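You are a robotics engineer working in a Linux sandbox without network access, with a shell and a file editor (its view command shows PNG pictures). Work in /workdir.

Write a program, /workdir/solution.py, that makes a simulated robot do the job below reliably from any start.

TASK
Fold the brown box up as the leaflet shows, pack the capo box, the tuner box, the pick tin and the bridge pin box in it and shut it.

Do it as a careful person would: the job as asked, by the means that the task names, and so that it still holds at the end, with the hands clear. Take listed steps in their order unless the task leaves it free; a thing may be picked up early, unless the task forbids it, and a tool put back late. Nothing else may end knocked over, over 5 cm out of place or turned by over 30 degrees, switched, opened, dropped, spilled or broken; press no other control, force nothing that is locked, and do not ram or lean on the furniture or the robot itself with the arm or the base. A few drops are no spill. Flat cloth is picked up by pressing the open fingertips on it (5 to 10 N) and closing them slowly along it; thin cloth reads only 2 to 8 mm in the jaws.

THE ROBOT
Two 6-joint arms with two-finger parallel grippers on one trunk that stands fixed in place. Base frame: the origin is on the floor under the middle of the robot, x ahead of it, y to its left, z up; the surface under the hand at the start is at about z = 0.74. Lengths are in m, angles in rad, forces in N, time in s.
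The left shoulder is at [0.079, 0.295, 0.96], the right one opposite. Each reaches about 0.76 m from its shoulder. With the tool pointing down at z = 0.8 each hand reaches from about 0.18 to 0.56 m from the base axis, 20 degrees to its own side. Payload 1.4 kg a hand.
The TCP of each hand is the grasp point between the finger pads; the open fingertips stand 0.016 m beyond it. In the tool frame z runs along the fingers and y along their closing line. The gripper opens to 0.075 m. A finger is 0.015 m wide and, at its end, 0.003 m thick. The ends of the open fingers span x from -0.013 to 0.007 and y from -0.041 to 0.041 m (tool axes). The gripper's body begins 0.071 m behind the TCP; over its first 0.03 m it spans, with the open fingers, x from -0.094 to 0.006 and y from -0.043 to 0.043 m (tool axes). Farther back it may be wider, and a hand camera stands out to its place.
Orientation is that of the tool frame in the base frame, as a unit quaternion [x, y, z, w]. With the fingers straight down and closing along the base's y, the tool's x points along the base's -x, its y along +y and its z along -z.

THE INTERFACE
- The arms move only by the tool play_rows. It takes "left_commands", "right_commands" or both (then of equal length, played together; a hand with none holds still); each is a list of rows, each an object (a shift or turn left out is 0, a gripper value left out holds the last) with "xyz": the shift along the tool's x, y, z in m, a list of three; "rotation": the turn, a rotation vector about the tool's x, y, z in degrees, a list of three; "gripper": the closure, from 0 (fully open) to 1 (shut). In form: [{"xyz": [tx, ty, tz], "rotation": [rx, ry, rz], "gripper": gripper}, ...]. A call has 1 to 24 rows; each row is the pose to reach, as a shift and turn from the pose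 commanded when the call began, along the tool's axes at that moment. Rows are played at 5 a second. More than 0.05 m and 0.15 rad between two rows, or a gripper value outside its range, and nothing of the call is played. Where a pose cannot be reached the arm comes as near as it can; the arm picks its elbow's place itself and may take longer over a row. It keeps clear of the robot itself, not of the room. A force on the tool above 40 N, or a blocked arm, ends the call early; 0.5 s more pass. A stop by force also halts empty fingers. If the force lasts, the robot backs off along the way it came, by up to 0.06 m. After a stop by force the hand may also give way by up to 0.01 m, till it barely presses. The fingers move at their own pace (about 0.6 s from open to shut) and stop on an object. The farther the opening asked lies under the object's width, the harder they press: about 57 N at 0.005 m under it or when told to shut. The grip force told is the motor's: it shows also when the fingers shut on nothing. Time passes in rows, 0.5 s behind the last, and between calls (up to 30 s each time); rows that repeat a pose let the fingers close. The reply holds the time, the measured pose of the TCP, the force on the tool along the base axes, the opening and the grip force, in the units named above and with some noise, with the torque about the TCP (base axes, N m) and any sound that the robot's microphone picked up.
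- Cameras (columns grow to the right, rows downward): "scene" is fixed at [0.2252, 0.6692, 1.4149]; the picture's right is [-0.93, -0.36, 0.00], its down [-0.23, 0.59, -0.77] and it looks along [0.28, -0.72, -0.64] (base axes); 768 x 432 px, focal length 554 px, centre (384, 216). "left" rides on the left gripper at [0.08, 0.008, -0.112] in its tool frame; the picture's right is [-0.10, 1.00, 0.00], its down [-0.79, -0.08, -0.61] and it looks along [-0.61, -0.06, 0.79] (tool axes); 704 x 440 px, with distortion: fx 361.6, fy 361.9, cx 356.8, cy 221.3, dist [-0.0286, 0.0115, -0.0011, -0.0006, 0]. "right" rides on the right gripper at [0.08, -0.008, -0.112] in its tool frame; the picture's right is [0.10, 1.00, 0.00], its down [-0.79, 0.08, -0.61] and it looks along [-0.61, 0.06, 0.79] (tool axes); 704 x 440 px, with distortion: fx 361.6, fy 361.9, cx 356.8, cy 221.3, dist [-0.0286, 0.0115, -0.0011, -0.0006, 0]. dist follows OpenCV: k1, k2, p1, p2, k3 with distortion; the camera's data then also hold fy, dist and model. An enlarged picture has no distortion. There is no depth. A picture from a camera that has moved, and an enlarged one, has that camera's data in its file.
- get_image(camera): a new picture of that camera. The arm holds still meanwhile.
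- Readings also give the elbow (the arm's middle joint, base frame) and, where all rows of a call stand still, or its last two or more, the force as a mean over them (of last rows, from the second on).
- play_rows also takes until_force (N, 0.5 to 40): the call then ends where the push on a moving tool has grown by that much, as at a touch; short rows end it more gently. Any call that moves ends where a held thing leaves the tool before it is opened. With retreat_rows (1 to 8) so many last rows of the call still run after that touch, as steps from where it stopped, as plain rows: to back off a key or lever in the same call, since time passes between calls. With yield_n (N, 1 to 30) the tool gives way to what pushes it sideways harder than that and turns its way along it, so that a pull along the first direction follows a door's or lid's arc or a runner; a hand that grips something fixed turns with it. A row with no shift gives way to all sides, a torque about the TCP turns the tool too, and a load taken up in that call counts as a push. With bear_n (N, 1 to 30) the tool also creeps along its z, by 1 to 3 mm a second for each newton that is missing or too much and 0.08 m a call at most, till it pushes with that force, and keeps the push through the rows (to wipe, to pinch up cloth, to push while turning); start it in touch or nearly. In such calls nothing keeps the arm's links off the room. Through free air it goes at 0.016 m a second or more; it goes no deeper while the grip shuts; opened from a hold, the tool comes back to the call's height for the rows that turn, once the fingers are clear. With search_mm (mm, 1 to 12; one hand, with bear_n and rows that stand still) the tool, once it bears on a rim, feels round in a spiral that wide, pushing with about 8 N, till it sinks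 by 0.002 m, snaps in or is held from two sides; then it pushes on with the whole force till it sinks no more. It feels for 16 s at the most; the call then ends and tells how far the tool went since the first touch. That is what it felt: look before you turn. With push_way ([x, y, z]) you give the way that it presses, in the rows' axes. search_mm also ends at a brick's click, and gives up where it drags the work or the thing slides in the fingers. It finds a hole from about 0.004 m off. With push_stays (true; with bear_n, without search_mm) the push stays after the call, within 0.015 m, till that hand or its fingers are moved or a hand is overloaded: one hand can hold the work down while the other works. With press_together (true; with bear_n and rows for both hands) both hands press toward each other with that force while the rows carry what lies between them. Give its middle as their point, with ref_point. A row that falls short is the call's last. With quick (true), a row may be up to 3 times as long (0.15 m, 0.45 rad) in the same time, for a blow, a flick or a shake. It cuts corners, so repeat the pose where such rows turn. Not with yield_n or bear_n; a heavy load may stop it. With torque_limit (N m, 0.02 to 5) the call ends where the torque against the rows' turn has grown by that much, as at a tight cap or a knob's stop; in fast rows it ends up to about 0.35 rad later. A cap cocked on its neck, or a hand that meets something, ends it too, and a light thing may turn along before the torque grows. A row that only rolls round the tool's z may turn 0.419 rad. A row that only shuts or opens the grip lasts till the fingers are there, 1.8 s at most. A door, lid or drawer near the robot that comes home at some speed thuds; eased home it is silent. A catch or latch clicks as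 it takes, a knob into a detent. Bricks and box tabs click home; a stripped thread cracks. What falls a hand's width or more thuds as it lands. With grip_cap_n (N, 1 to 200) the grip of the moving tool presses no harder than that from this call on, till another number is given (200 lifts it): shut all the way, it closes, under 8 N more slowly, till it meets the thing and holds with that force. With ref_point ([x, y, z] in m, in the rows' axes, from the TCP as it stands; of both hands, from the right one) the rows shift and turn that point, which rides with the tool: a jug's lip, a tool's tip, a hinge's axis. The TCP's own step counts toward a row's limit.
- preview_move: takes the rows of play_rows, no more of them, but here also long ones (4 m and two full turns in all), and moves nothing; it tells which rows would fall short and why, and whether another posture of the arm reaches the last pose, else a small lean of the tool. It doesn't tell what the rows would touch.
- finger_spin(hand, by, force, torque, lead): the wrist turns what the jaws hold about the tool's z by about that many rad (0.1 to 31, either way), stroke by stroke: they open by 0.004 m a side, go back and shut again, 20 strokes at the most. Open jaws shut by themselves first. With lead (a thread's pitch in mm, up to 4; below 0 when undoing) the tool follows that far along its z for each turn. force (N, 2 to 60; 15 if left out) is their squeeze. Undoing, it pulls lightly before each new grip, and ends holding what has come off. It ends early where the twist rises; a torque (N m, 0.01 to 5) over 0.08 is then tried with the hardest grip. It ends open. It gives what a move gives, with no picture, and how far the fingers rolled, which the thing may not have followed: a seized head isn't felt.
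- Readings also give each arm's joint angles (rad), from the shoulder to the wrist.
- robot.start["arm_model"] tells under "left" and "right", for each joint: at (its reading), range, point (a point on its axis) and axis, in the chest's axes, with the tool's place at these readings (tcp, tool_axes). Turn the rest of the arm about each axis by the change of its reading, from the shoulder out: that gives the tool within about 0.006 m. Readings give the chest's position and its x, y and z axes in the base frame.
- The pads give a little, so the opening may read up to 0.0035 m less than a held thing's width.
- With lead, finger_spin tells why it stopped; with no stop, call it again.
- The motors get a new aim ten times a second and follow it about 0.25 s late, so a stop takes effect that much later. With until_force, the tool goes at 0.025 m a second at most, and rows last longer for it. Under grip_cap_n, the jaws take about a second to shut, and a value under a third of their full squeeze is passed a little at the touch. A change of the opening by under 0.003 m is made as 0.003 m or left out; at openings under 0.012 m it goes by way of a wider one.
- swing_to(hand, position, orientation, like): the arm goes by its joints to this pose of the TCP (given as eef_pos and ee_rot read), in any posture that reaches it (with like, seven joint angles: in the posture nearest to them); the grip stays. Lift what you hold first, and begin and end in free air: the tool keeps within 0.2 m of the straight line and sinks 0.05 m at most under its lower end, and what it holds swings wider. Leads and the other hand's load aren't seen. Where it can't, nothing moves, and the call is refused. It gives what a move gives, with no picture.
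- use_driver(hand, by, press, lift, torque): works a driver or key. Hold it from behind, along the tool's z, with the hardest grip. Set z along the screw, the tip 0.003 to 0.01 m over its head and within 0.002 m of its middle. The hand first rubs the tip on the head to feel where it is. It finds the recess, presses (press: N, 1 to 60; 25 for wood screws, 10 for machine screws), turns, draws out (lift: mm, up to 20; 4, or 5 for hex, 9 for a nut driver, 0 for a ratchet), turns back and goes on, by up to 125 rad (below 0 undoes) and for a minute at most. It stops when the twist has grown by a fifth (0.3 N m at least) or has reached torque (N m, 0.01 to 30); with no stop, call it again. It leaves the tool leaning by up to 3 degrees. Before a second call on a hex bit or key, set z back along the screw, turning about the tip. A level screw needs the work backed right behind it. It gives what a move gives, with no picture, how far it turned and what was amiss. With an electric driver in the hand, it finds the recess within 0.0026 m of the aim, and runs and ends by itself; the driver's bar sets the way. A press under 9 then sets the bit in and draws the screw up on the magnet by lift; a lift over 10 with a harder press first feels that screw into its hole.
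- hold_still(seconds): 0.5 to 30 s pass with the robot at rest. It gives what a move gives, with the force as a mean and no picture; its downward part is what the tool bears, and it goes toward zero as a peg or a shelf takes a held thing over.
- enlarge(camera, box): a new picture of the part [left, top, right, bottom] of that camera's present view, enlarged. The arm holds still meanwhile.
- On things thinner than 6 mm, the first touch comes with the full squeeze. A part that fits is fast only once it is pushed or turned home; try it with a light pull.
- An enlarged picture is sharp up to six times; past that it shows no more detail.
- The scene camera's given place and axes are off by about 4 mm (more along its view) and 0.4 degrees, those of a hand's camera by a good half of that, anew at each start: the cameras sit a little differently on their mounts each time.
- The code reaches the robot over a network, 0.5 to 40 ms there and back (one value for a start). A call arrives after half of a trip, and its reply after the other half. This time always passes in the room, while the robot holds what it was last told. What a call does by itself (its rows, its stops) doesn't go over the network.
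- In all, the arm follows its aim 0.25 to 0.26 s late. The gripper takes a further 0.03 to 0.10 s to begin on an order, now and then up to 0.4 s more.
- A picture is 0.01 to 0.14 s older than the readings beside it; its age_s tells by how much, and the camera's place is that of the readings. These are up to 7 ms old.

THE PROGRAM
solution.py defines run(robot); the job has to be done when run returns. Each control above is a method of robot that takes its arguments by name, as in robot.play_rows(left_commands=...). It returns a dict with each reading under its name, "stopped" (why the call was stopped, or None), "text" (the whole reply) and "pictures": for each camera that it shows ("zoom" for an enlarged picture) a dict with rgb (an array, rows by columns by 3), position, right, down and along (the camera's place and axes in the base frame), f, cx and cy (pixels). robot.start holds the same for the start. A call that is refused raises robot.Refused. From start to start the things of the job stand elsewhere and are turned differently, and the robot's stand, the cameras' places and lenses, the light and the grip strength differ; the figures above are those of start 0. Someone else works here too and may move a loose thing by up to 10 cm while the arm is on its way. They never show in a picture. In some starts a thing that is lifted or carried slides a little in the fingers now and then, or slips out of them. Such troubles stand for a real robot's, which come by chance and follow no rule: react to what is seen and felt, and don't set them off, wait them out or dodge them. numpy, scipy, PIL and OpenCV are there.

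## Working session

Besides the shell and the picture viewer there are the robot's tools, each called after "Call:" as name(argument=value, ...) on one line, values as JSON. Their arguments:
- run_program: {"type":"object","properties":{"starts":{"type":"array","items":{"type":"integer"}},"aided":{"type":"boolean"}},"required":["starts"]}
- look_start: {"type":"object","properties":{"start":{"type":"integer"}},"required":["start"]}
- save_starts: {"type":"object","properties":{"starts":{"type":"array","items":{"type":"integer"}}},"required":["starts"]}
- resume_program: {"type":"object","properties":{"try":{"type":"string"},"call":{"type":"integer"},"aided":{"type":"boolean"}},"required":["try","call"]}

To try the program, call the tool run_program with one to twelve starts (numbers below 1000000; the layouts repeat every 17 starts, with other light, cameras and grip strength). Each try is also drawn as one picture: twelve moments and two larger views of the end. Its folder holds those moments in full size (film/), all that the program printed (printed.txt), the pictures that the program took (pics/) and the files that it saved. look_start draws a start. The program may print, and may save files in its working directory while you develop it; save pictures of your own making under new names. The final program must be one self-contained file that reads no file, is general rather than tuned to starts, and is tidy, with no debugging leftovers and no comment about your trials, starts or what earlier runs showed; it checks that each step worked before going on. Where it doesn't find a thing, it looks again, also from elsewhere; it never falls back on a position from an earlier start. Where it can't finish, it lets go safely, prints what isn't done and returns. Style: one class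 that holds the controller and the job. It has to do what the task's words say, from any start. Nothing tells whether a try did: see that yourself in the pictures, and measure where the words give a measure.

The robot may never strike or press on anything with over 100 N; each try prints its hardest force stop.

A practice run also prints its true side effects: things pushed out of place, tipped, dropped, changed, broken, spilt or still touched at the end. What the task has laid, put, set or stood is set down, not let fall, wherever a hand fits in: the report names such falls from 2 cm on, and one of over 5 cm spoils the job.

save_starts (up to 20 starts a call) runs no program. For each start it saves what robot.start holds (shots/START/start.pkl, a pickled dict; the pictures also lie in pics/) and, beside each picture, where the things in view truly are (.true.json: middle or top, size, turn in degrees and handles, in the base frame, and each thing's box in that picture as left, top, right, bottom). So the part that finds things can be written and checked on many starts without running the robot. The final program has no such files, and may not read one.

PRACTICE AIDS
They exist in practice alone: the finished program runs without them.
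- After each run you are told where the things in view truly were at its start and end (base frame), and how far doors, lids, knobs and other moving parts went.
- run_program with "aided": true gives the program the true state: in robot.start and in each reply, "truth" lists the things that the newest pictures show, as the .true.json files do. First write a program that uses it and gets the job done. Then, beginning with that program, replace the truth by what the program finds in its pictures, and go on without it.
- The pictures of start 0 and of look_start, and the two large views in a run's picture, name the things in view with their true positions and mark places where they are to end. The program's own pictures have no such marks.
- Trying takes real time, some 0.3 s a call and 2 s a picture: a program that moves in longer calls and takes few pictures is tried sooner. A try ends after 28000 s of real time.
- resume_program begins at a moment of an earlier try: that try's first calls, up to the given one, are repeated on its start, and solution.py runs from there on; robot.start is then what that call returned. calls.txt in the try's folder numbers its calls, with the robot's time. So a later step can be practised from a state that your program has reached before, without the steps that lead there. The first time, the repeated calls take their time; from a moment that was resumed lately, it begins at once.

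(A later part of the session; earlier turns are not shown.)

Call:
run_program(starts=[3,4,5,7,9,10,12,15], aided=true)

```text
start 3: the program ran to its end; ended at 553 s after 317 calls; force stops 0; side effects: none; picture: runs/093_start3/film.png
truly, at the start (base frame, m): brown box middle [0.424, 0.08, 0.741], turned -80.0 degrees; capo box middle [0.275, 0.27, 0.749], turned 171.0 degrees; brown box inside top [0.426, 0.08, 0.743], turned -80.0 degrees; tuner box middle [0.459, -0.15, 0.749], turned 166.0 degrees; pick tin middle [0.374, 0.27, 0.748], turned 146.0 degrees; bridge pin box middle [0.34, -0.145, 0.748], turned -74.0 degrees; power plug middle [0.41, -0.467, 0.746], turned -90.0 degrees; power plug middle [0.41, -0.509, 0.746], turned -90.0 degrees; power lead middle [0.303, -0.488, 0.743]; brown box left front ear middle [0.313, 0.171, 0.741], turned to -0.0 degrees (shut 90.0, open 0.0); patch plug middle [0.42, -0.421, 0.747], turned -90.0 degrees; brown box left side middle [0.405, 0.187, 0.741], turned to 0.0 degrees (shut 90.0, open 0.0); patch lead middle [0.303, -0.4, 0.743]; patch plug middle [0.42, -0.379, 0.747], turned -90.0 degrees; power plug middle [0.41, -0.333, 0.746], turned -90.0 degrees; brown box front wall middle [0.334, 0.064, 0.741], turned to -0.0 degrees (shut 90.0, open 0.0)
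truly, at the end (base frame, m): brown box middle [0.425, 0.027, 0.741], turned -79.0 degrees; capo box middle [0.275, 0.27, 0.749], turned 171.0 degrees; brown box inside top [0.427, 0.028, 0.743], turned -79.0 degrees; tuner box middle [0.459, -0.15, 0.749], turned 166.0 degrees; pick tin middle [0.374, 0.27, 0.748], turned 146.0 degrees; bridge pin box middle [0.302, -0.191, 0.748], turned -84.0 degrees; brown box left side middle [0.408, 0.113, 0.764], turned to 88.1 degrees (shut 90.0, open 0.0); brown box right front ear middle [0.37, -0.042, 0.763], turned to 88.2 degrees (shut 90.0, open 0.0); brown box right side middle [0.441, -0.057, 0.764], turned to 91.2 degrees (shut 90.0, open 0.0); brown box inner wall middle [0.351, 0.013, 0.791], turned to 70.3 degrees (shut 90.0, open 0.0); brown box wall top middle [0.33, 0.009, 0.781], turned to 39.8 degrees (shut 90.0, open 0.0); brown box left front ear middle [0.347, 0.072, 0.765], turned to 85.9 degrees (shut 90.0, open 0.0); brown box left back ear middle [0.48, 0.101, 0.765], turned to 85.3 degrees (shut 90.0, open 0.0); brown box front wall middle [0.343, 0.011, 0.759], turned to 52.1 degrees (shut 90.0, open 0.0); brown box right back ear middle [0.502, -0.02, 0.763], turned to 87.2 degrees (shut 90.0, open 0.0); power plug middle [0.41, -0.291, 0.746], turned -90.0 degrees
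truly, parts that move: brown box left front ear turns from 90 (shut) to 0 (open) degrees: -0 at the start, -74.5 to 160.7 on the way, 85.9 at the end; brown box left side turns from 90 (shut) to 0 (open) degrees: 0 at the start, 0 to 159.6 on the way, 88.1 at the end; brown box front wall turns from 90 (shut) to 0 (open) degrees: -0 at the start, -3.6 to 90.9 on the way, 52.1 at the end; brown box wall top turns from 90 (shut) to 0 (open) degrees: -0 at the start, -1.2 to 69.5 on the way, 39.8 at the end; brown box inner wall turns from 90 (shut) to 0 (open) degrees: 0 at the start, -1.5 to 133 on the way, 70.3 at the end; brown box right front ear turns from 90 (shut) to 0 (open) degrees: -0 at the start, -78.6 to 164.1 on the way, 88.2 at the end; brown box right side turns from 90 (shut) to 0 (open) degrees: 0 at the start, 0 to 160.9 on the way, 91.2 at the end; brown box back wall turns from 90 (shut) to 0 (open) degrees: -0 at the start, -0.8 to 45.3 on the way, 13.1 at the end
Trouble with the front wall: the front wall is not in the right hand
Trouble with the front wall: the front wall is not in the right hand
Trouble with the front wall: the front wall is not in the right hand
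Trouble with the front wall: the front wall is not in the right hand
Trouble with the front wall: the front wall is not in the right hand
Gave up: the front wall failed again and again. Not done: the front wall, the tabs, placing the tray, the lid, the left wing, the right wing, the tuck, squaring the front wall, placing the open box, packing the capo box, packing the tuner box, packing the pick tin, packing the bridge pin box, shutting the lid
end c317 t=553 box 425 27 z741 yaw 11 tilt 0 Lside=88 Rfear=88 Rside=91 inner=70 top=40 Lfear=86 Lbear=85 front=52 Rbear=87
TRIES {'the right ears': 2, 'the front wall': 6} troubles ('the front wall', 'the front wall', 'the front wall', 'the front wall', 'the front wall')

start 4: the program ran to its end; ended at 705 s after 438 calls; force stops 0; side effects: none; picture: runs/093_start4/film.png
truly, at the start (base frame, m): brown box middle [0.331, 0.044, 0.741], turned -97.0 degrees; capo box middle [0.36, 0.24, 0.749], turned 56.0 degrees; brown box inside top [0.333, 0.044, 0.743], turned -97.0 degrees; tuner box middle [0.347, -0.192, 0.749], turned 51.0 degrees; pick tin middle [0.51, 0.216, 0.748], turned 73.0 degrees; bridge pin box middle [0.484, -0.191, 0.748], turned -86.0 degrees; brown box right side middle [0.318, -0.065, 0.741], turned to 0.0 degrees (shut 90.0, open 0.0); brown box left side middle [0.345, 0.152, 0.741], turned to 0.0 degrees (shut 90.0, open 0.0); brown box right back ear middle [0.409, -0.075, 0.741], turned to 0.0 degrees (shut 90.0, open 0.0); brown box left back ear middle [0.435, 0.141, 0.741], turned to 0.0 degrees (shut 90.0, open 0.0); brown box right front ear middle [0.225, -0.053, 0.741], turned to -0.0 degrees (shut 90.0, open 0.0); brown box left front ear middle [0.251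, 0.163, 0.741], turned to -0.0 degrees (shut 90.0, open 0.0); brown box back wall middle [0.423, 0.033, 0.741], turned to -0.0 degrees (shut 90.0, open 0.0); brown box front wall middle [0.24, 0.055, 0.741], turned to -0.0 degrees (shut 90.0, open 0.0); brown box left lid wing middle [0.523, 0.12, 0.741], turned to 0.0 degrees (shut 90.0, open 0.0); brown box right lid wing middle [0.499, -0.076, 0.741], turned to 0.0 degrees (shut 90.0, open 0.0)
truly, at the end (base frame, m): brown box middle [0.396, 0.031, 0.741], turned -93.0 degrees; brown box left lid wing middle [0.404, 0.113, 0.768], turned to 87.7 degrees (shut 90.0, open 0.0); brown box left side middle [0.4, 0.117, 0.764], turned to 89.4 degrees (shut 90.0, open 0.0); brown box right lid wing middle [0.397, -0.051, 0.768], turned to 90.4 degrees (shut 90.0, open 0.0); brown box right side middle [0.392, -0.056, 0.764], turned to 89.4 degrees (shut 90.0, open 0.0); brown box left front ear middle [0.333, 0.092, 0.764], turned to 89.6 degrees (shut 90.0, open 0.0); brown box right front ear middle [0.327, -0.024, 0.764], turned to 89.6 degrees (shut 90.0, open 0.0); brown box wall top middle [0.33, 0.034, 0.787], turned to 84.5 degrees (shut 90.0, open 0.0); brown box lid middle [0.403, 0.03, 0.785], turned to 93.9 degrees (shut 90.0, open 0.0); brown box lid flap middle [0.338, 0.033, 0.766], turned to 85.7 degrees (shut 90.0, open 0.0); brown box inner wall middle [0.334, 0.033, 0.765], turned to 94.6 degrees (shut 90.0, open 0.0); brown box front wall middle [0.327, 0.034, 0.764], turned to 89.4 degrees (shut 90.0, open 0.0); brown box back wall middle [0.466, 0.027, 0.764], turned to 87.3 degrees (shut 90.0, open 0.0); fret brush middle [0.442, 0.367, 0.76], turned -6.0 degrees; graphite bottle middle [0.512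, 0.347, 0.769], turned -90.0 degrees; power plug middle [0.36, -0.341, 0.746], turned -90.0 degrees
truly, parts that move: brown box right side turns from 90 (shut) to 0 (open) degrees: 0 at the start, 0 to 159.5 on the way, 89.4 at the end; brown box left side turns from 90 (shut) to 0 (open) degrees: 0 at the start, 0 to 160.3 on the way, 89.4 at the end; brown box right back ear turns from 90 (shut) to 0 (open) degrees: 0 at the start, -72.7 to 168.7 on the way, 89.4 at the end; brown box left back ear turns from 90 (shut) to 0 (open) degrees: 0 at the start, -73.1 to 167.5 on the way, 89.4 at the end; brown box right front ear turns from 90 (shut) to 0 (open) degrees: -0 at the start, -73.8 to 160.4 on the way, 89.6 at the end; brown box left front ear turns from 90 (shut) to 0 (open) degrees: -0 at the start, -76.9 to 157.9 on the way, 89.6 at the end; brown box back wall turns from 90 (shut) to 0 (open) degrees: -0 at the start, -0.7 to 90.5 on the way, 87.3 at the end; brown box front wall turns from 90 (shut) to 0 (open) degrees: -0 at the start, -3.4 to 90.7 on the way, 89.4 at the end
The box is folded, packed and shut.
end c438 t=705 box 396 31 z741 yaw -3 tilt 0 Lwing=88 Lside=89 Rwing=90 Rside=89 Lfear=90 Rfear=90 top=84 lid=94 Rbear=89 Lbear=89
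TRIES {'drawing the blank out': 2} troubles ()

start 5: the program ran to its end; ended at 819 s after 530 calls; force stops 0; side effects: none; picture: runs/093_start5/film.png
truly, at the start (base frame, m): brown box middle [0.425, 0.002, 0.741], turned -89.0 degrees; capo box middle [0.453, 0.193, 0.749], turned -90.0 degrees; brown box inside top [0.426, 0.002, 0.743], turned -89.0 degrees; tuner box middle [0.411, -0.316, 0.749], turned 5.0 degrees; pick tin middle [0.238, 0.211, 0.748], turned 145.0 degrees; bridge pin box middle [0.415, -0.203, 0.748], turned 52.0 degrees; patch lead middle [0.302, -0.5, 0.743]; power lead middle [0.302, -0.412, 0.743]; brown box left front ear middle [0.328, 0.108, 0.741], turned to -0.0 degrees (shut 90.0, open 0.0); brown box inner wall middle [0.282, -0.002, 0.741], turned to 0.0 degrees (shut 90.0, open 0.0); brown box wall top middle [0.307, -0.001, 0.741], turned to -0.0 degrees (shut 90.0, open 0.0); power lead middle [0.302, -0.588, 0.743]; brown box front wall middle [0.333, 0.0, 0.741], turned to -0.0 degrees (shut 90.0, open 0.0); patch plug middle [0.42, -0.479, 0.747], turned -90.0 degrees; patch plug middle [0.42, -0.521, 0.747], turned -90.0 degrees; power plug middle [0.41, -0.433, 0.746], turned -90.0 degrees
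truly, at the end (base frame, m): brown box middle [0.381, -0.004, 0.741], turned -89.0 degrees; brown box right lid wing middle [0.387, -0.085, 0.77], turned to 92.0 degrees (shut 90.0, open 0.0); brown box right side middle [0.383, -0.091, 0.764], turned to 89.1 degrees (shut 90.0, open 0.0); brown box left lid wing middle [0.384, 0.078, 0.77], turned to 90.7 degrees (shut 90.0, open 0.0); brown box left side middle [0.38, 0.083, 0.764], turned to 89.1 degrees (shut 90.0, open 0.0); brown box right front ear middle [0.317, -0.063, 0.764], turned to 89.6 degrees (shut 90.0, open 0.0); brown box left front ear middle [0.314, 0.053, 0.764], turned to 89.6 degrees (shut 90.0, open 0.0); brown box wall top middle [0.315, -0.005, 0.787], turned to 83.8 degrees (shut 90.0, open 0.0); brown box lid middle [0.389, -0.004, 0.786], turned to 92.8 degrees (shut 90.0, open 0.0); brown box lid flap middle [0.324, -0.005, 0.768], turned to 86.7 degrees (shut 90.0, open 0.0); brown box inner wall middle [0.319, -0.005, 0.765], turned to 95.2 degrees (shut 90.0, open 0.0); brown box front wall middle [0.312, -0.005, 0.764], turned to 89.4 degrees (shut 90.0, open 0.0); brown box back wall middle [0.452, -0.002, 0.764], turned to 87.2 degrees (shut 90.0, open 0.0); fret brush middle [0.492, 0.317, 0.76], turned -6.0 degrees; power plug middle [0.41, -0.391, 0.746], turned -90.0 degrees; graphite bottle middle [0.562, 0.297, 0.769], turned -90.0 degrees
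truly, parts that move: brown box left front ear turns from 90 (shut) to 0 (open) degrees: -0 at the start, -77.3 to 161.3 on the way, 89.6 at the end; brown box inner wall turns from 90 (shut) to 0 (open) degrees: 0 at the start, -1.8 to 128.6 on the way, 95.2 at the end; brown box wall top turns from 90 (shut) to 0 (open) degrees: -0 at the start, -1.5 to 85.5 on the way, 83.8 at the end; brown box front wall turns from 90 (shut) to 0 (open) degrees: -0 at the start, -4 to 90.7 on the way, 89.4 at the end; brown box left side turns from 90 (shut) to 0 (open) degrees: 0 at the start, 0 to 160.5 on the way, 89.1 at the end; brown box right front ear turns from 90 (shut) to 0 (open) degrees: -0 at the start, -77.4 to 162.3 on the way, 89.6 at the end; brown box back wall turns from 90 (shut) to 0 (open) degrees: -0 at the start, -0.6 to 90.6 on the way, 87.2 at the end; brown box left back ear turns from 90 (shut) to 0 (open) degrees: 0 at the start, -77.2 to 169.6 on the way, 89.3 at the end
Trouble with packing the pick tin: a pose was out of reach
Trouble with packing the pick tin: a pose was out of reach
Trouble with packing the pick tin: a pose was out of reach
Trouble with packing the pick tin: a pose was out of reach
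Trouble with packing the pick tin: a pose was out of reach
Trouble with packing the bridge pin box: the bridge pin box is not in the right hand
The box is folded, packed and shut.
end c530 t=819 box 381 -4 z741 yaw 1 tilt 0 Rwing=92 Rside=89 Lwing=91 Lside=89 Rfear=90 Lfear=90 top=84 lid=93 Lbear=89 tuck=87 inner=95 front=89 back=87
TRIES {'packing the pick tin': 6, 'packing the bridge pin box': 2} troubles ('packing the pick tin', 'packing the pick tin', 'packing the pick tin', 'packing the pick tin', 'packing the pick tin', 'packing the bridge pin box')

start 7: the program ran to its end; ended at 693 s after 430 calls; force stops 0; side effects: none; picture: runs/093_start7/film.png
truly, at the start (base frame, m): brown box middle [0.432, 0.007, 0.741], turned -76.0 degrees; capo box middle [0.38, 0.234, 0.749], turned 122.0 degrees; brown box inside top [0.434, 0.007, 0.743], turned -76.0 degrees; tuner box middle [0.301, -0.233, 0.749], turned -83.0 degrees; pick tin middle [0.501, 0.218, 0.748], turned -35.0 degrees; bridge pin box middle [0.485, -0.235, 0.748], turned 132.0 degrees; brown box right front ear middle [0.367, -0.122, 0.741], turned to -0.0 degrees (shut 90.0, open 0.0); brown box left side middle [0.406, 0.113, 0.741], turned to 0.0 degrees (shut 90.0, open 0.0); brown box right side middle [0.459, -0.099, 0.741], turned to 0.0 degrees (shut 90.0, open 0.0); brown box left front ear middle [0.315, 0.09, 0.741], turned to -0.0 degrees (shut 90.0, open 0.0); brown box left back ear middle [0.495, 0.134, 0.741], turned to 0.0 degrees (shut 90.0, open 0.0); brown box wall top middle [0.318, -0.022, 0.741], turned to -0.0 degrees (shut 90.0, open 0.0); brown box front wall middle [0.343, -0.016, 0.741], turned to -0.0 degrees (shut 90.0, open 0.0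); brown box inner wall middle [0.294, -0.028, 0.741], turned to 0.0 degrees (shut 90.0, open 0.0); power plug middle [0.41, -0.341, 0.746], turned -90.0 degrees; fret brush middle [0.492, 0.367, 0.76], turned -6.0 degrees
truly, at the end (base frame, m): brown box middle [0.384, 0.01, 0.741], turned -89.0 degrees; bridge pin box middle [0.355, -0.036, 0.751], turned 91.0 degrees; brown box left lid wing middle [0.387, 0.092, 0.77], turned to 88.3 degrees (shut 90.0, open 0.0); brown box right lid wing middle [0.389, -0.073, 0.77], turned to 88.0 degrees (shut 90.0, open 0.0); brown box left side middle [0.383, 0.096, 0.764], turned to 89.3 degrees (shut 90.0, open 0.0); brown box right side middle [0.385, -0.077, 0.764], turned to 89.1 degrees (shut 90.0, open 0.0); brown box left front ear middle [0.318, 0.067, 0.764], turned to 89.6 degrees (shut 90.0, open 0.0); brown box right front ear middle [0.319, -0.049, 0.764], turned to 89.6 degrees (shut 90.0, open 0.0); brown box wall top middle [0.318, 0.009, 0.787], turned to 82.1 degrees (shut 90.0, open 0.0); brown box lid middle [0.391, 0.01, 0.787], turned to 92.3 degrees (shut 90.0, open 0.0); brown box lid flap middle [0.326, 0.009, 0.77], turned to 87.1 degrees (shut 90.0, open 0.0); brown box inner wall middle [0.322, 0.009, 0.765], turned to 96.9 degrees (shut 90.0, open 0.0); brown box front wall middle [0.315, 0.009, 0.764], turned to 89.4 degrees (shut 90.0, open 0.0); brown box back wall middle [0.454, 0.01, 0.764], turned to 87.1 degrees (shut 90.0, open 0.0); power plug middle [0.41, -0.341, 0.746], turned -90.0 degrees; power lead middle [0.302, -0.362, 0.743]
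truly, parts that move: brown box right front ear turns from 90 (shut) to 0 (open) degrees: -0 at the start, -78.6 to 163.1 on the way, 89.6 at the end; brown box left side turns from 90 (shut) to 0 (open) degrees: 0 at the start, 0 to 160.4 on the way, 89.3 at the end; brown box right side turns from 90 (shut) to 0 (open) degrees: 0 at the start, 0 to 160.9 on the way, 89.1 at the end; brown box left front ear turns from 90 (shut) to 0 (open) degrees: -0 at the start, -77 to 160.2 on the way, 89.6 at the end; brown box left back ear turns from 90 (shut) to 0 (open) degrees: 0 at the start, -76.9 to 168.8 on the way, 89.3 at the end; brown box wall top turns from 90 (shut) to 0 (open) degrees: -0 at the start, -1.3 to 83.9 on the way, 82.1 at the end; brown box front wall turns from 90 (shut) to 0 (open) degrees: -0 at the start, -4.7 to 90.7 on the way, 89.4 at the end; brown box inner wall turns from 90 (shut) to 0 (open) degrees: 0 at the start, -1.5 to 129.7 on the way, 96.9 at the end
The box is folded, packed and shut.
end c430 t=692 box 384 10 z741 yaw 1 tilt 0 Lwing=88 Rwing=88 Lside=89 Rside=89 Lfear=90 Rfear=90 top=82 lid=92 Rbear=89 Lbear=89
TRIES {} troubles ()

start 9: the program ran to its end; ended at 645 s after 406 calls; force stops 0; side effects: none; picture: runs/093_start9/film.png
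truly, at the start (base frame, m): brown box middle [0.429, -0.022, 0.741], turned -71.0 degrees; capo box middle [0.341, 0.178, 0.749], turned 91.0 degrees; brown box inside top [0.43, -0.021, 0.743], turned -71.0 degrees; tuner box middle [0.573, -0.189, 0.749], turned -138.0 degrees; pick tin middle [0.458, 0.199, 0.748], turned 88.0 degrees; bridge pin box middle [0.299, -0.22, 0.748], turned -154.0 degrees; care case middle [0.387, 0.517, 0.756], turned -90.0 degrees; brown box right front ear middle [0.375, -0.156, 0.741], turned to -0.0 degrees (shut 90.0, open 0.0); brown box inner wall middle [0.293, -0.068, 0.741], turned to 0.0 degrees (shut 90.0, open 0.0); brown box wall top middle [0.317, -0.06, 0.741], turned to -0.0 degrees (shut 90.0, open 0.0); brown box right side middle [0.464, -0.125, 0.741], turned to 0.0 degrees (shut 90.0, open 0.0); brown box front wall middle [0.342, -0.052, 0.741], turned to -0.0 degrees (shut 90.0, open 0.0); power lead middle [0.352, -0.362, 0.743]; power plug middle [0.46, -0.341, 0.746], turned -90.0 degrees; wax pot middle [0.537, 0.457, 0.765], turned -90.0 degrees; power plug middle [0.46, -0.383, 0.746], turned -90.0 degrees
truly, at the end (base frame, m): brown box middle [0.39, -0.015, 0.741], turned -90.0 degrees; brown box inside top [0.392, -0.015, 0.743], turned -90.0 degrees; brown box right lid wing middle [0.395, -0.097, 0.767], turned to 91.1 degrees (shut 90.0, open 0.0); brown box right side middle [0.391, -0.102, 0.764], turned to 89.5 degrees (shut 90.0, open 0.0); brown box left lid wing middle [0.394, 0.066, 0.767], turned to 90.7 degrees (shut 90.0, open 0.0); brown box left side middle [0.389, 0.071, 0.764], turned to 89.8 degrees (shut 90.0, open 0.0); brown box right front ear middle [0.325, -0.074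, 0.764], turned to 89.6 degrees (shut 90.0, open 0.0); brown box left front ear middle [0.324, 0.042, 0.764], turned to 89.6 degrees (shut 90.0, open 0.0); brown box wall top middle [0.324, -0.016, 0.787], turned to 82.8 degrees (shut 90.0, open 0.0); brown box lid middle [0.397, -0.015, 0.784], turned to 94.5 degrees (shut 90.0, open 0.0); brown box inner wall middle [0.328, -0.016, 0.765], turned to 96.2 degrees (shut 90.0, open 0.0); brown box lid flap middle [0.332, -0.016, 0.764], turned to 85.1 degrees (shut 90.0, open 0.0); brown box front wall middle [0.321, -0.016, 0.764], turned to 89.4 degrees (shut 90.0, open 0.0); brown box back wall middle [0.46, -0.015, 0.764], turned to 87.3 degrees (shut 90.0, open 0.0); power lead middle [0.352, -0.362, 0.743]; patch lead middle [0.352, -0.45, 0.743]
truly, parts that move: brown box right front ear turns from 90 (shut) to 0 (open) degrees: -0 at the start, -62.9 to 158.8 on the way, 89.6 at the end; brown box inner wall turns from 90 (shut) to 0 (open) degrees: 0 at the start, -1.6 to 133.9 on the way, 96.2 at the end; brown box wall top turns from 90 (shut) to 0 (open) degrees: -0 at the start, -1.2 to 84.9 on the way, 82.8 at the end; brown box right side turns from 90 (shut) to 0 (open) degrees: 0 at the start, 0 to 157 on the way, 89.5 at the end; brown box front wall turns from 90 (shut) to 0 (open) degrees: -0 at the start, -4.6 to 90.7 on the way, 89.4 at the end; brown box right back ear turns from 90 (shut) to 0 (open) degrees: 0 at the start, -62.9 to 166.3 on the way, 89.4 at the end; brown box left side turns from 90 (shut) to 0 (open) degrees: 0 at the start, 0 to 160.5 on the way, 89.8 at the end; brown box left front ear turns from 90 (shut) to 0 (open) degrees: -0 at the start, -77.2 to 165.1 on the way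, 89.6 at the end
The box is folded, packed and shut.
end c406 t=645 box 390 -15 z741 yaw 0 tilt 0 Rwing=91 Rside=90 Lwing=91 Lside=90 Rfear=90 Lfear=90 top=83 lid=94 Rbear=89 Lbear=89
TRIES {} troubles ()

start 10: the program ran to its end; ended at 780 s after 484 calls; force stops 3, the hardest at 40 N; side effects: none; picture: runs/093_start10/film.png
truly, at the start (base frame, m): brown box middle [0.343, -0.073, 0.741], turned -74.0 degrees; capo box middle [0.481, 0.219, 0.749], turned 140.0 degrees; brown box inside top [0.344, -0.073, 0.743], turned -74.0 degrees; tuner box middle [0.532, -0.276, 0.749], turned -126.0 degrees; pick tin middle [0.328, 0.165, 0.748], turned 83.0 degrees; bridge pin box middle [0.356, -0.279, 0.748], turned 49.0 degrees; brown box right front ear middle [0.282, -0.204, 0.741], turned to -0.0 degrees (shut 90.0, open 0.0); brown box front wall middle [0.255, -0.098, 0.741], turned to -0.0 degrees (shut 90.0, open 0.0); brown box right side middle [0.373, -0.178, 0.741], turned to 0.0 degrees (shut 90.0, open 0.0); brown box wall top middle [0.23, -0.106, 0.741], turned to -0.0 degrees (shut 90.0, open 0.0); brown box inner wall middle [0.205, -0.113, 0.741], turned to 0.0 degrees (shut 90.0, open 0.0); brown box left side middle [0.313, 0.032, 0.741], turned to 0.0 degrees (shut 90.0, open 0.0); brown box left back ear middle [0.401, 0.056, 0.741], turned to 0.0 degrees (shut 90.0, open 0.0); brown box right back ear middle [0.46, -0.153, 0.741], turned to 0.0 degrees (shut 90.0, open 0.0); brown box left front ear middle [0.222, 0.006, 0.741], turned to -0.0 degrees (shut 90.0, open 0.0); brown box back wall middle [0.431, -0.048, 0.741], turned to -0.0 degrees (shut 90.0, open 0.0)
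truly, at the end (base frame, m): brown box middle [0.402, 0.021, 0.741], turned -90.0 degrees; brown box right lid wing middle [0.407, -0.061, 0.768], turned to 87.8 degrees (shut 90.0, open 0.0); brown box left lid wing middle [0.406, 0.104, 0.768], turned to 88.9 degrees (shut 90.0, open 0.0); brown box right side middle [0.402, -0.066, 0.764], turned to 89.4 degrees (shut 90.0, open 0.0); brown box left side middle [0.402, 0.108, 0.764], turned to 89.7 degrees (shut 90.0, open 0.0); brown box right front ear middle [0.336, -0.037, 0.764], turned to 89.6 degrees (shut 90.0, open 0.0); brown box left front ear middle [0.336, 0.079, 0.764], turned to 89.6 degrees (shut 90.0, open 0.0); brown box wall top middle [0.336, 0.021, 0.787], turned to 82.5 degrees (shut 90.0, open 0.0); brown box lid middle [0.409, 0.021, 0.785], turned to 94.2 degrees (shut 90.0, open 0.0); brown box lid flap middle [0.344, 0.021, 0.765], turned to 85.4 degrees (shut 90.0, open 0.0); brown box inner wall middle [0.34, 0.021, 0.765], turned to 96.5 degrees (shut 90.0, open 0.0); brown box front wall middle [0.333, 0.021, 0.764], turned to 89.4 degrees (shut 90.0, open 0.0); fret brush middle [0.442, 0.317, 0.76], turned -6.0 degrees; graphite bottle middle [0.512, 0.297, 0.769], turned -90.0 degrees; brown box back wall middle [0.472, 0.022, 0.764], turned to 87.3 degrees (shut 90.0, open 0.0); fretboard oil bottle middle [0.512, 0.357, 0.779], turned -90.0 degrees
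truly, parts that move: brown box right front ear turns from 90 (shut) to 0 (open) degrees: -0 at the start, -71.3 to 161 on the way, 89.6 at the end; brown box front wall turns from 90 (shut) to 0 (open) degrees: -0 at the start, -3.4 to 90.7 on the way, 89.4 at the end; brown box right side turns from 90 (shut) to 0 (open) degrees: 0 at the start, 0 to 159.2 on the way, 89.4 at the end; brown box wall top turns from 90 (shut) to 0 (open) degrees: -0 at the start, -1 to 84.2 on the way, 82.5 at the end; brown box inner wall turns from 90 (shut) to 0 (open) degrees: 0 at the start, -1.2 to 127.7 on the way, 96.5 at the end; brown box left side turns from 90 (shut) to 0 (open) degrees: 0 at the start, 0 to 159.5 on the way, 89.7 at the end; brown box left back ear turns from 90 (shut) to 0 (open) degrees: 0 at the start, -73.7 to 169.5 on the way, 89.4 at the end; brown box right back ear turns from 90 (shut) to 0 (open) degrees: 0 at the start, -71.2 to 168.7 on the way, 89.5 at the end
Trouble with packing the bridge pin box: a pose was out of reach
Trouble with shutting the lid: stopped in row 12 (right hand): the force on the tool passed its limit at 40 N (the readings are from after the stop); the commanded pose is now the measured one
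Trouble with shutting the lid: stopped in row 12 (right hand): the force on the tool passed its limit at 40 N (the readings are from after the stop); the commanded pose is now the measured one
Trouble with shutting the lid: stopped in row 9 (right hand): the force on the tool passed its limit at 40 N (the readings are from after the stop); the commanded pose is now the measured one
The box is folded, packed and shut.
end c484 t=780 box 402 21 z741 yaw 0 tilt 0 Rwing=88 Lwing=89 Rside=89 Lside=90 Rfear=90 Lfear=90 top=82 lid=94 Lbear=89 Rbear=90
TRIES {'drawing the blank out': 3, 'placing the box': 2, 'shutting the lid': 4} troubles ('packing the bridge pin box', 'shutting the lid', 'shutting the lid', 'shutting the lid')

start 12: the program ran to its end; ended at 692 s after 404 calls; force stops 0; side effects: none; picture: runs/093_start12/film.png
truly, at the start (base frame, m): brown box middle [0.356, -0.105, 0.741], turned -104.0 degrees; capo box middle [0.281, 0.127, 0.749], turned 48.0 degrees; brown box inside top [0.357, -0.106, 0.743], turned -104.0 degrees; tuner box middle [0.546, -0.325, 0.749], turned -154.0 degrees; pick tin middle [0.37, 0.141, 0.748], turned 20.0 degrees; bridge pin box middle [0.361, -0.372, 0.748], turned -145.0 degrees; brown box left front ear middle [0.292, 0.024, 0.741], turned to -0.0 degrees (shut 90.0, open 0.0); brown box right side middle [0.328, -0.211, 0.741], turned to 0.0 degrees (shut 90.0, open 0.0); brown box right front ear middle [0.237, -0.187, 0.741], turned to -0.0 degrees (shut 90.0, open 0.0); brown box wall top middle [0.242, -0.076, 0.741], turned to -0.0 degrees (shut 90.0, open 0.0); brown box front wall middle [0.267, -0.082, 0.741], turned to -0.0 degrees (shut 90.0, open 0.0); brown box left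 side middle [0.383, 0.0, 0.741], turned to 0.0 degrees (shut 90.0, open 0.0); brown box inner wall middle [0.217, -0.07, 0.741], turned to 0.0 degrees (shut 90.0, open 0.0); brown box right back ear middle [0.417, -0.234, 0.741], turned to 0.0 degrees (shut 90.0, open 0.0); power lead middle [0.302, -0.462, 0.743]; brown box left back ear middle [0.471, -0.023, 0.741], turned to 0.0 degrees (shut 90.0, open 0.0)
truly, at the end (base frame, m): brown box middle [0.385, -0.027, 0.741], turned -93.0 degrees; capo box middle [0.255, 0.054, 0.749], turned 48.0 degrees; brown box inside top [0.387, -0.027, 0.743], turned -93.0 degrees; tuner box middle [0.546, -0.325, 0.749], turned -154.0 degrees; pick tin middle [0.37, 0.141, 0.748], turned 20.0 degrees; bridge pin box middle [0.361, -0.372, 0.748], turned -145.0 degrees; brown box right lid wing middle [0.473, -0.113, 0.837], turned to 89.5 degrees (shut 90.0, open 0.0); brown box left lid wing middle [0.481, 0.052, 0.837], turned to 87.5 degrees (shut 90.0, open 0.0); brown box left side middle [0.389, 0.06, 0.764], turned to 89.1 degrees (shut 90.0, open 0.0); brown box right side middle [0.381, -0.113, 0.764], turned to 89.6 degrees (shut 90.0, open 0.0); brown box left front ear middle [0.322, 0.035, 0.764], turned to 89.6 degrees (shut 90.0, open 0.0); brown box lid flap middle [0.484, -0.031, 0.91], turned to 50.4 degrees (shut 90.0, open 0.0); brown box right front ear middle [0.317, -0.081, 0.764], turned to 89.6 degrees (shut 90.0, open 0.0); brown box wall top middle [0.319, -0.023, 0.787], turned to 84.1 degrees (shut 90.0, open 0.0); brown box left back ear middle [0.455, 0.032, 0.764], turned to 87.5 degrees (shut 90.0, open 0.0); brown box right back ear middle [0.45, -0.091, 0.764], turned to 86.0 degrees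 (shut 90.0, open 0.0)
truly, parts that move: brown box left front ear turns from 90 (shut) to 0 (open) degrees: -0 at the start, -78 to 164.3 on the way, 89.6 at the end; brown box right side turns from 90 (shut) to 0 (open) degrees: 0 at the start, 0 to 160.7 on the way, 89.6 at the end; brown box right front ear turns from 90 (shut) to 0 (open) degrees: -0 at the start, -78.1 to 161.3 on the way, 89.6 at the end; brown box wall top turns from 90 (shut) to 0 (open) degrees: -0 at the start, -0.8 to 85.4 on the way, 84.1 at the end; brown box front wall turns from 90 (shut) to 0 (open) degrees: -0 at the start, -5.1 to 90.7 on the way, 89.4 at the end; brown box left side turns from 90 (shut) to 0 (open) degrees: 0 at the start, 0 to 160.7 on the way, 89.1 at the end; brown box inner wall turns from 90 (shut) to 0 (open) degrees: 0 at the start, -1.2 to 130.9 on the way, 94.9 at the end; brown box right back ear turns from 90 (shut) to 0 (open) degrees: 0 at the start, -78.1 to 168.3 on the way, 86 at the end
Trouble with the right wing: a pose was out of reach
Trouble with packing the capo box: the capo box is not where it was
Trouble with packing the capo box: a pose was out of reach
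Trouble with packing the capo box: a pose was out of reach
Trouble with packing the capo box: a pose was out of reach
Trouble with packing the capo box: a pose was out of reach
Trouble with packing the capo box: a pose was out of reach
Gave up: packing the capo box failed again and again. Not done: packing the capo box, packing the tuner box, packing the pick tin, packing the bridge pin box, shutting the lid
end c404 t=692 box 385 -27 z741 yaw -3 tilt 0 Rwing=90 Lwing=88 Lside=89 Rside=90 Lfear=90 tuck=50 Rfear=90 top=84 Lbear=88 Rbear=86
TRIES {'the right wing': 2, 'packing the capo box': 6} troubles ('the right wing', 'packing the capo box', 'packing the capo box', 'packing the capo box', 'packing the capo box', 'packing the capo box', 'packing the capo box')

start 15: the program ran to its end; ended at 532 s after 313 calls; force stops 1, the hardest at 40 N; side effects: none; picture: runs/093_start15/film.png
truly, at the start (base frame, m): brown box middle [0.355, -0.131, 0.741], turned -77.0 degrees; capo box middle [0.262, 0.133, 0.749], turned -15.0 degrees; brown box inside top [0.357, -0.131, 0.743], turned -77.0 degrees; tuner box middle [0.512, -0.297, 0.749], turned -10.0 degrees; pick tin middle [0.43, 0.118, 0.748], turned -121.0 degrees; bridge pin box middle [0.431, -0.319, 0.748], turned -94.0 degrees; brown box left side middle [0.33, -0.025, 0.741], turned to 0.0 degrees (shut 90.0, open 0.0); brown box left front ear middle [0.238, -0.047, 0.741], turned to -0.0 degrees (shut 90.0, open 0.0); brown box left back ear middle [0.419, -0.004, 0.741], turned to 0.0 degrees (shut 90.0, open 0.0); brown box front wall middle [0.266, -0.153, 0.741], turned to -0.0 degrees (shut 90.0, open 0.0); brown box wall top middle [0.241, -0.159, 0.741], turned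 to -0.0 degrees (shut 90.0, open 0.0); brown box inner wall middle [0.216, -0.165, 0.741], turned to 0.0 degrees (shut 90.0, open 0.0); brown box right front ear middle [0.289, -0.259, 0.741], turned to -0.0 degrees (shut 90.0, open 0.0); brown box right side middle [0.38, -0.238, 0.741], turned to 0.0 degrees (shut 90.0, open 0.0); brown box back wall middle [0.444, -0.11, 0.741], turned to -0.0 degrees (shut 90.0, open 0.0); brown box left lid wing middle [0.508, 0.007, 0.741], turned to 0.0 degrees (shut 90.0, open 0.0)
truly, at the end (base frame, m): brown box middle [0.413, -0.017, 0.741], turned -90.0 degrees; capo box middle [0.262, 0.133, 0.749], turned -15.0 degrees; brown box inside top [0.414, -0.017, 0.743], turned -90.0 degrees; tuner box middle [0.512, -0.297, 0.749], turned -10.0 degrees; pick tin middle [0.43, 0.123, 0.748], turned -118.0 degrees; bridge pin box middle [0.431, -0.319, 0.748], turned -94.0 degrees; brown box right side middle [0.412, -0.104, 0.764], turned to 88.4 degrees (shut 90.0, open 0.0); brown box left side middle [0.413, 0.069, 0.764], turned to 90.0 degrees (shut 90.0, open 0.0); brown box right front ear middle [0.345, -0.075, 0.765], turned to 86.1 degrees (shut 90.0, open 0.0); brown box left front ear middle [0.346, 0.041, 0.764], turned to 87.3 degrees (shut 90.0, open 0.0); brown box inner wall middle [0.337, -0.017, 0.789], turned to 75.1 degrees (shut 90.0, open 0.0); brown box wall top middle [0.316, -0.017, 0.78], turned to 39.7 degrees (shut 90.0, open 0.0); brown box right back ear middle [0.481, -0.08, 0.765], turned to 83.3 degrees (shut 90.0, open 0.0); brown box left back ear middle [0.481, 0.043, 0.764], turned to 86.0 degrees (shut 90.0, open 0.0); brown box front wall middle [0.33, -0.017, 0.759], turned to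 51.6 degrees (shut 90.0, open 0.0); fret brush middle [0.492, 0.267, 0.76], turned -6.0 degrees
truly, parts that move: brown box left side turns from 90 (shut) to 0 (open) degrees: 0 at the start, 0 to 160.7 on the way, 90 at the end; brown box left front ear turns from 90 (shut) to 0 (open) degrees: -0 at the start, -78 to 160.4 on the way, 87.3 at the end; brown box left back ear turns from 90 (shut) to 0 (open) degrees: 0 at the start, -75.4 to 169.5 on the way, 86 at the end; brown box front wall turns from 90 (shut) to 0 (open) degrees: -0 at the start, -3.9 to 90.7 on the way, 51.6 at the end; brown box wall top turns from 90 (shut) to 0 (open) degrees: -0 at the start, -1.2 to 69.5 on the way, 39.7 at the end; brown box inner wall turns from 90 (shut) to 0 (open) degrees: 0 at the start, -1.3 to 131.8 on the way, 75.1 at the end; brown box right front ear turns from 90 (shut) to 0 (open) degrees: -0 at the start, -69.2 to 157.6 on the way, 86.1 at the end; brown box right side turns from 90 (shut) to 0 (open) degrees: 0 at the start, 0 to 158.8 on the way, 88.4 at the end
Trouble with the front wall: the front wall is not in the left hand
Trouble with the front wall: the front wall is not in the left hand
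Trouble with the front wall: the front wall is not in the left hand
Trouble with the front wall: the front wall is not in the left hand
Trouble with the front wall: the front wall is not in the left hand
Gave up: the front wall failed again and again. Not done: the front wall, the tabs, the lid, the left wing, the right wing, the tuck, squaring the front wall, packing the capo box, packing the tuner box, packing the pick tin, packing the bridge pin box, shutting the lid
end c313 t=532 box 413 -17 z741 yaw 0 tilt 0 Rside=88 Lside=90 Rfear=86 Lfear=87 inner=75 top=40 Rbear=83 Lbear=86 front=52
TRIES {'placing the box': 2, 'the front wall': 6} troubles ('the front wall', 'the front wall', 'the front wall', 'the front wall', 'the front wall')
```

```bash
cd /workdir; for s in 3 15; do echo "=========== $s"; cut -c1-200 runs/093_start$s/log.txt | sed -n '5,32p'; done
```

```text
=========== 3
  look[43] t=76 box 415 82 11 off -9 2 1 
== the left side +1
  look[66] t=131 box 415 80 11 off -10 2 1 Lside=92(90) Rside=11 Lfear=-40 Lbear=-40
== the right side -1
  look[83] t=164 box 415 81 11 off -10 3 1 Lside=93(90) Rside=93(90) Lfear=-39 Rfear=-42 Lbear=-40 Rbear=-42
== placing the box +1
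  look[92] t=178 box 406 41 5 off -9 3 1 Lside=91(88) Rside=92
== the left ears +1
  look[105] t=209 box 406 41 5 off -9 3 1 Lside=97(92) Rside=92(90) Lfear=85(82) Rfear=-41 Lbear=85 Rbear=-42
== the right ears -1
  look[118] t=241 box 406 41 5 off -9 3 1 Lside=98(92) Rside=96(92) Lfear=85(82) Rfear=87(84) Lbear=85 Rbear=85(88)
== creasing the ends +1
  look[134] t=279 box 405 36 4 off -6 3 1 front=31 top=12(2) inner=51(60) back=11 Lside=97(91) Rside=93(88)
== the front wall -1
   >> call 151 t=301.6 stopped: stopped in row 3 (right hand): the held thing left the tool; the commanded pose is now the measured one
   >> call 162 t=317.1 stopped: stopped in row 12 (right hand): the held thing left the tool; the commanded pose is now the measured one
  look[174] t=338 box 403 33 5 off -11 3 0 front=57(52) top=64(40) inner=96(74) Lside=95(89) Rside=96(89) Lfear=85 Rfear=63(87)
== the right ears -1
  look[184] t=360 box 405 34 6 off -9 4 1 top=64(40) inner=96(73) Lside=95(89) Rside=98(92) Lfear=85 Rfear=84(89) Lbear=85 Rbear=82(87)
== the front wall -1
Trouble with the front wall: the front wall is not in the right hand
  look[210] t=399 box 406 33 6 off -9 2 1 front=54(52) top=31(40) inner=87(74) Lside=96(90) Rside=97(92) Lfear=85 Rfear=84(88)
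== the front wall -1
Trouble with the front wall: the front wall is not in the right hand
  look[236] t=437 box 411 31 8 off -9 2 0 front=54(52) top=27(40) inner=89(74) Lside=94(88) Rside=96(92) Lfear=85 Rfear=84(88)
== the front wall -1
Trouble with the front wall: the front wall is not in the right hand
  look[262] t=476 box 412 31 9 off -8 3 1 front=53 top=46(40) inner=71(74) Lside=94(89) Rside=96(92) Lfear=85 Rfear=84(88)
=========== 15
  look[43] t=78 box 349 -136 13 off -6 -4 -0 
== the right side -1
  look[64] t=130 box 349 -131 13 off -6 -3 -1 Lside=10 Rside=91(89) Rfear=-36 Rbear=-35
== the left side +1
  look[82] t=163 box 350 -132 13 off -5 -4 -1 Lside=91(88) Rside=91(89) Lfear=-41 Rfear=-36 Lbear=-42 Rbear=-35
== placing the box -1
  look[91] t=177 box 383 -45 4 off -6 -5 -1 Lside=92(88) Rside=91(89)
== the right ears -1
  look[104] t=209 box 383 -45 4 off -6 -5 -1 Lside=93(88) Rside=94(90) Lfear=-41 Rfear=83 Lbear=-42 Rbear=85
== the left ears +1
  look[117] t=240 box 384 -45 4 off -5 -5 -1 Lside=97(92) Rside=94(90) Lfear=85(82) Rfear=82 Lbear=85 Rbear=84
== creasing the ends -1
  look[133] t=278 box 405 -40 4 off -4 -5 -1 front=24 top=8(1) inner=57(60) back=11 Lside=92(87) Rside=93(88)
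== the front wall +1
   >> call 149 t=297.9 stopped: stopped in row 2 (left hand): the held thing left the tool; the commanded pose is now the measured one
   >> call 151 t=300.7 stopped: stopped in row 3 (left hand): the held thing left the tool; the commanded pose is now the measured one
  look[171] t=334 box 405 -34 4 off -6 -5 -1 front=55(52) top=57(40) inner=89(75) Lside=94(89) Rside=94(89) Lfear=85 Rfear=82(87)
== the front wall +1
   >> call 190 t=357.1 stopped: stopped in row 1 (left hand): the force on the tool passed its limit at 40 N (the readings are from after the 
Trouble with the front wall: the front wall is not in the left hand
  look[197] t=371 box 424 -24 4 off -7 -5 -1 front=51(48) top=33(40) inner=85(75) Lside=95(90) Rside=90(84) Lfear=85 Rfear=82
== the front wall +1
Trouble with the front wall: the front wall is not in the left hand
  look[223] t=408 box 429 -18 3 off -6 -6 -0 front=54 top=34(40) inner=83(74) Lside=95(90) Rside=93(88) Lfear=85 Rfear=82(86)
== the front wall +1
Trouble with the front wall: the front wall is not in the left hand
  look[249] t=445 box 432 -15 2 off -5 -6 -0 front=54 top=33(40) inner=85(75) Lside=95(90) Rside=94(89) Lfear=85(87) Rfear=82(86)
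== the front wall +1
```

```bash
cd /workdir && echo 12; grep -A40 "== the right wing" runs/093_start12/log.txt | grep -v "^Trouble" | cut -c1-210 | head -42; echo 5; grep -A60 "== packing the pick" runs/093_start5/log.txt | grep -v "^Trouble\|inspect" | cut -c1-210 | head -42
```

```text
12
== the right wing -1
   >> call 238 t=437.1 right hand out of reach, approached as far as the arm can: row 15 (row 15: the arm would meet the other arm; short by 0.002 m and 0.052 rad)
   >> call 240 t=439.4 left hand out of reach, approached as far as the arm can: row 1 (row 1: the arm would meet the other arm; short by 0.007 m and 0.017 rad)
  look[246] t=454 box 397 -6 -3 off -1 9 2 top=96(76) inner=93(103) back=46 lid=47 Lwing=97(89) Rwing=35(60)
== the right wing -1
  look[275] t=493 box 400 -14 -3 off -1 9 1 top=96(76) back=46 lid=47 Lwing=97(88) Rwing=92(90)
== the tuck +1
  look[287] t=516 box 403 -14 -3 off -1 9 2 top=97(74) inner=92(105) back=41 lid=47 tuck=51
== squaring the front wall -1
  look[299] t=537 box 403 -15 -4 off -1 8 1 top=97(84)
== placing the open box -1
  look[308] t=550 box 384 -18 -1 off -1 9 2 top=97(84)
== packing the capo box 
   found left [277. 134.  49.] (72, 36, 18) true [281. 127. 749.  48.   0.]
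   plan 0.30 width 36 tool z [ 0.  0. -1.] slot [-26.  32. -90.] z 3
  look[323] t=576 box 384 -18 -1 off -1 9 2 top=98(84)
== packing the capo box 
   found left [251.  61.  50.] (72, 36, 18) true [255.  54. 749.  48.   0.]
   plan 0.27 width 36 tool z [ 0.  0. -1.] slot [-26.  32.  90.] z 3
   >> call 334 t=588.7 left hand out of reach, approached as far as the arm can: row 1 (row 1: the arm would meet the robot's body; short by 0.01 m and 0.0 rad)
  look[341] t=603 box 384 -19 -1 off -1 8 2 top=98(84)
== packing the capo box 
   found left [254.  60.  49.] (72, 36, 18) true [255.  54. 749.  48.   0.]
   plan 0.27 width 36 tool z [ 0.  0. -1.] slot [-26.  32.  90.] z 3
   >> call 349 t=610.8 left hand out of reach, approached as far as the arm can: row 1 (row 1: the arm would meet the robot's body; short by 0.008 m and 0.0 rad)
  look[356] t=626 box 384 -18 -1 off -1 9 2 top=99(84) Lwing=98(88)
== packing the capo box 
   found left [254.  60.  49.] (72, 36, 18) true [255.  54. 749.  48.   0.]
   plan 0.27 width 36 tool z [ 0.  0. -1.] slot [-26.  32.  90.] z 3
   >> call 364 t=633.0 left hand out of reach, approached as far as the arm can: row 1 (row 1: the arm would meet the robot's body; short by 0.009 m and 0.0 rad)
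  look[371] t=648 box 385 -17 -1 off -0 10 2 top=99(84) Lwing=98(88)
== packing the capo box 
   found left [253.  60.  49.] (72, 36, 18) true [255.  54. 749.  48.   0.]
   plan 0.27 width 36 tool z [ 0.  0. -1.] slot [-26.  32.  90.] z 3
   >> call 379 t=655.0 left hand out of reach, approached as far as the arm can: row 1 (row 1: the arm would meet the robot's body; short by 0.008 m and 0.0 rad)
  look[386] t=670 box 385 -18 -1 off -0 9 2 top=99(84) Lwing=98(88)
== packing the capo box 
   found left [254.  60.  49.] (72, 36, 18) true [255.  54. 749.  48.   0.]
   plan 0.27 width 36 tool z [ 0.  0. -1.] slot [-26.  32.  90.] z 3
   >> call 394 t=676.8 left hand out of reach, approached as far as the arm can: row 1 (row 1: the arm would meet the robot's body; short by 0.007 m and 0.0 rad)
5
== packing the pick tin 
   found left [239. 211. 147.] (55, 40, 16) true [238. 211. 748. 145.   0.]
   plan 0.27 width 40 tool z [-0.09  0.   -1.  ] slot [23. 40. 90.] z 3
   >> call 338 t=567.2 left hand out of reach, approached as far as the arm can: row 3 (row 3: the arm would meet the robot's body; short by 0.005 m and 0.0 rad)
   >> call 342 t=573.5 left hand out of reach, approached as far as the arm can: row 4 (row 4: the arm would meet the robot's body; short by 0.013 m and 0.017 rad)
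   >> call 343 t=574.8 left hand out of reach, approached as far as the arm can: row 4 (row 4: the arm would meet the robot's body; short by 0.013 m and 0.017 rad)
  look[345] t=579 box 386 -4 -0 off 1 -2 -0 top=69(84)
== packing the pick tin 
   found left [240. 211. 145.] (55, 40, 16) true [238. 211. 748. 145.   0.]
   plan 0.27 width 40 tool z [-0.09  0.   -1.  ] slot [23. 40. 90.] z 3
   >> call 358 t=590.6 left hand out of reach, approached as far as the arm can: row 3 (row 3: the arm would meet the robot's body; short by 0.004 m and 0.0 rad)
   >> call 362 t=596.9 left hand out of reach, approached as far as the arm can: row 4 (row 4: the arm would meet the robot's body; short by 0.013 m and 0.017 rad)
   >> call 363 t=598.2 left hand out of reach, approached as far as the arm can: row 4 (row 4: the arm would meet the robot's body; short by 0.013 m and 0.017 rad)
  look[365] t=602 box 386 -4 -0 off 1 -2 -0 top=68(84)
== packing the pick tin 
   found left [240. 211. 145.] (55, 40, 16) true [238. 211. 748. 145.   0.]
   plan 0.27 width 40 tool z [-0.09  0.   -1.  ] slot [23. 40. 90.] z 3
   >> call 375 t=612.2 left hand out of reach, approached as far as the arm can: row 3 (row 3: the arm would meet the robot's body; short by 0.005 m and 0.0 rad)
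   >> call 379 t=618.7 left hand out of reach, approached as far as the arm can: row 4 (row 4: the arm would meet the robot's body; short by 0.012 m and 0.017 rad)
   >> call 380 t=620.0 left hand out of reach, approached as far as the arm can: row 4 (row 4: the arm would meet the robot's body; short by 0.01 m and 0.017 rad)
  look[382] t=624 box 387 -4 0 off 2 -2 0 top=66(84)
== packing the pick tin 
   found left [240. 211. -33.] (55, 40, 16) true [238. 211. 748. 145.   0.]
   plan 0.27 width 40 tool z [ 0.09  0.   -1.  ] slot [ 23.  41. -90.] z 3
   >> call 394 t=635.2 left hand out of reach, approached as far as the arm can: row 3 (row 3: the arm would meet the robot's body; short by 0.005 m and 0.0 rad)
   >> call 398 t=641.4 left hand out of reach, approached as far as the arm can: row 4 (row 4: the arm would meet the robot's body; short by 0.012 m and 0.017 rad)
   >> call 399 t=642.8 left hand out of reach, approached as far as the arm can: row 4 (row 4: the arm would meet the robot's body; short by 0.013 m and 0.017 rad)
  look[401] t=646 box 387 -4 -0 off 2 -2 -0 top=64(84)
== packing the pick tin 
   found left [240. 212. 145.] (55, 40, 16) true [238. 211. 748. 145.   0.]
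   plan 0.26 width 40 tool z [-0.09  0.   -1.  ] slot [23. 41. 90.] z 3
   >> call 415 t=659.5 left hand out of reach, approached as far as the arm can: row 3 (row 3: the arm would meet the robot's body; short by 0.004 m and 0.0 rad)
   >> call 419 t=665.8 left hand out of reach, approached as far as the arm can: row 4 (row 4: the arm would meet the robot's body; short by 0.013 m and 0.017 rad)
  look[423] t=675 box 386 -4 0 off 1 -2 0 top=62(84)
== packing the pick tin 
   found left [250. 231. 126.] (55, 40, 16) true [247. 231. 748. 127.   0.]
   plan 0.28 width 40 tool z [-0.09  0.   -1.  ] slot [23. 40. 90.] z 3
  look[448] t=707 box 386 -4 -0 off 1 -2 -0 top=62(84)
== packing the bridge pin box 
   found right [ 415. -207.   51.] (50, 36, 16) true [ 415. -203.  748.   52.    0.]
   plan 0.18 width 50 tool z [-0.   -0.17 -0.98] slot [-26. -43.  90.] z 3
  look[475] t=746 box 387 -4 0 off 2 -2 0 top=61(84)
```

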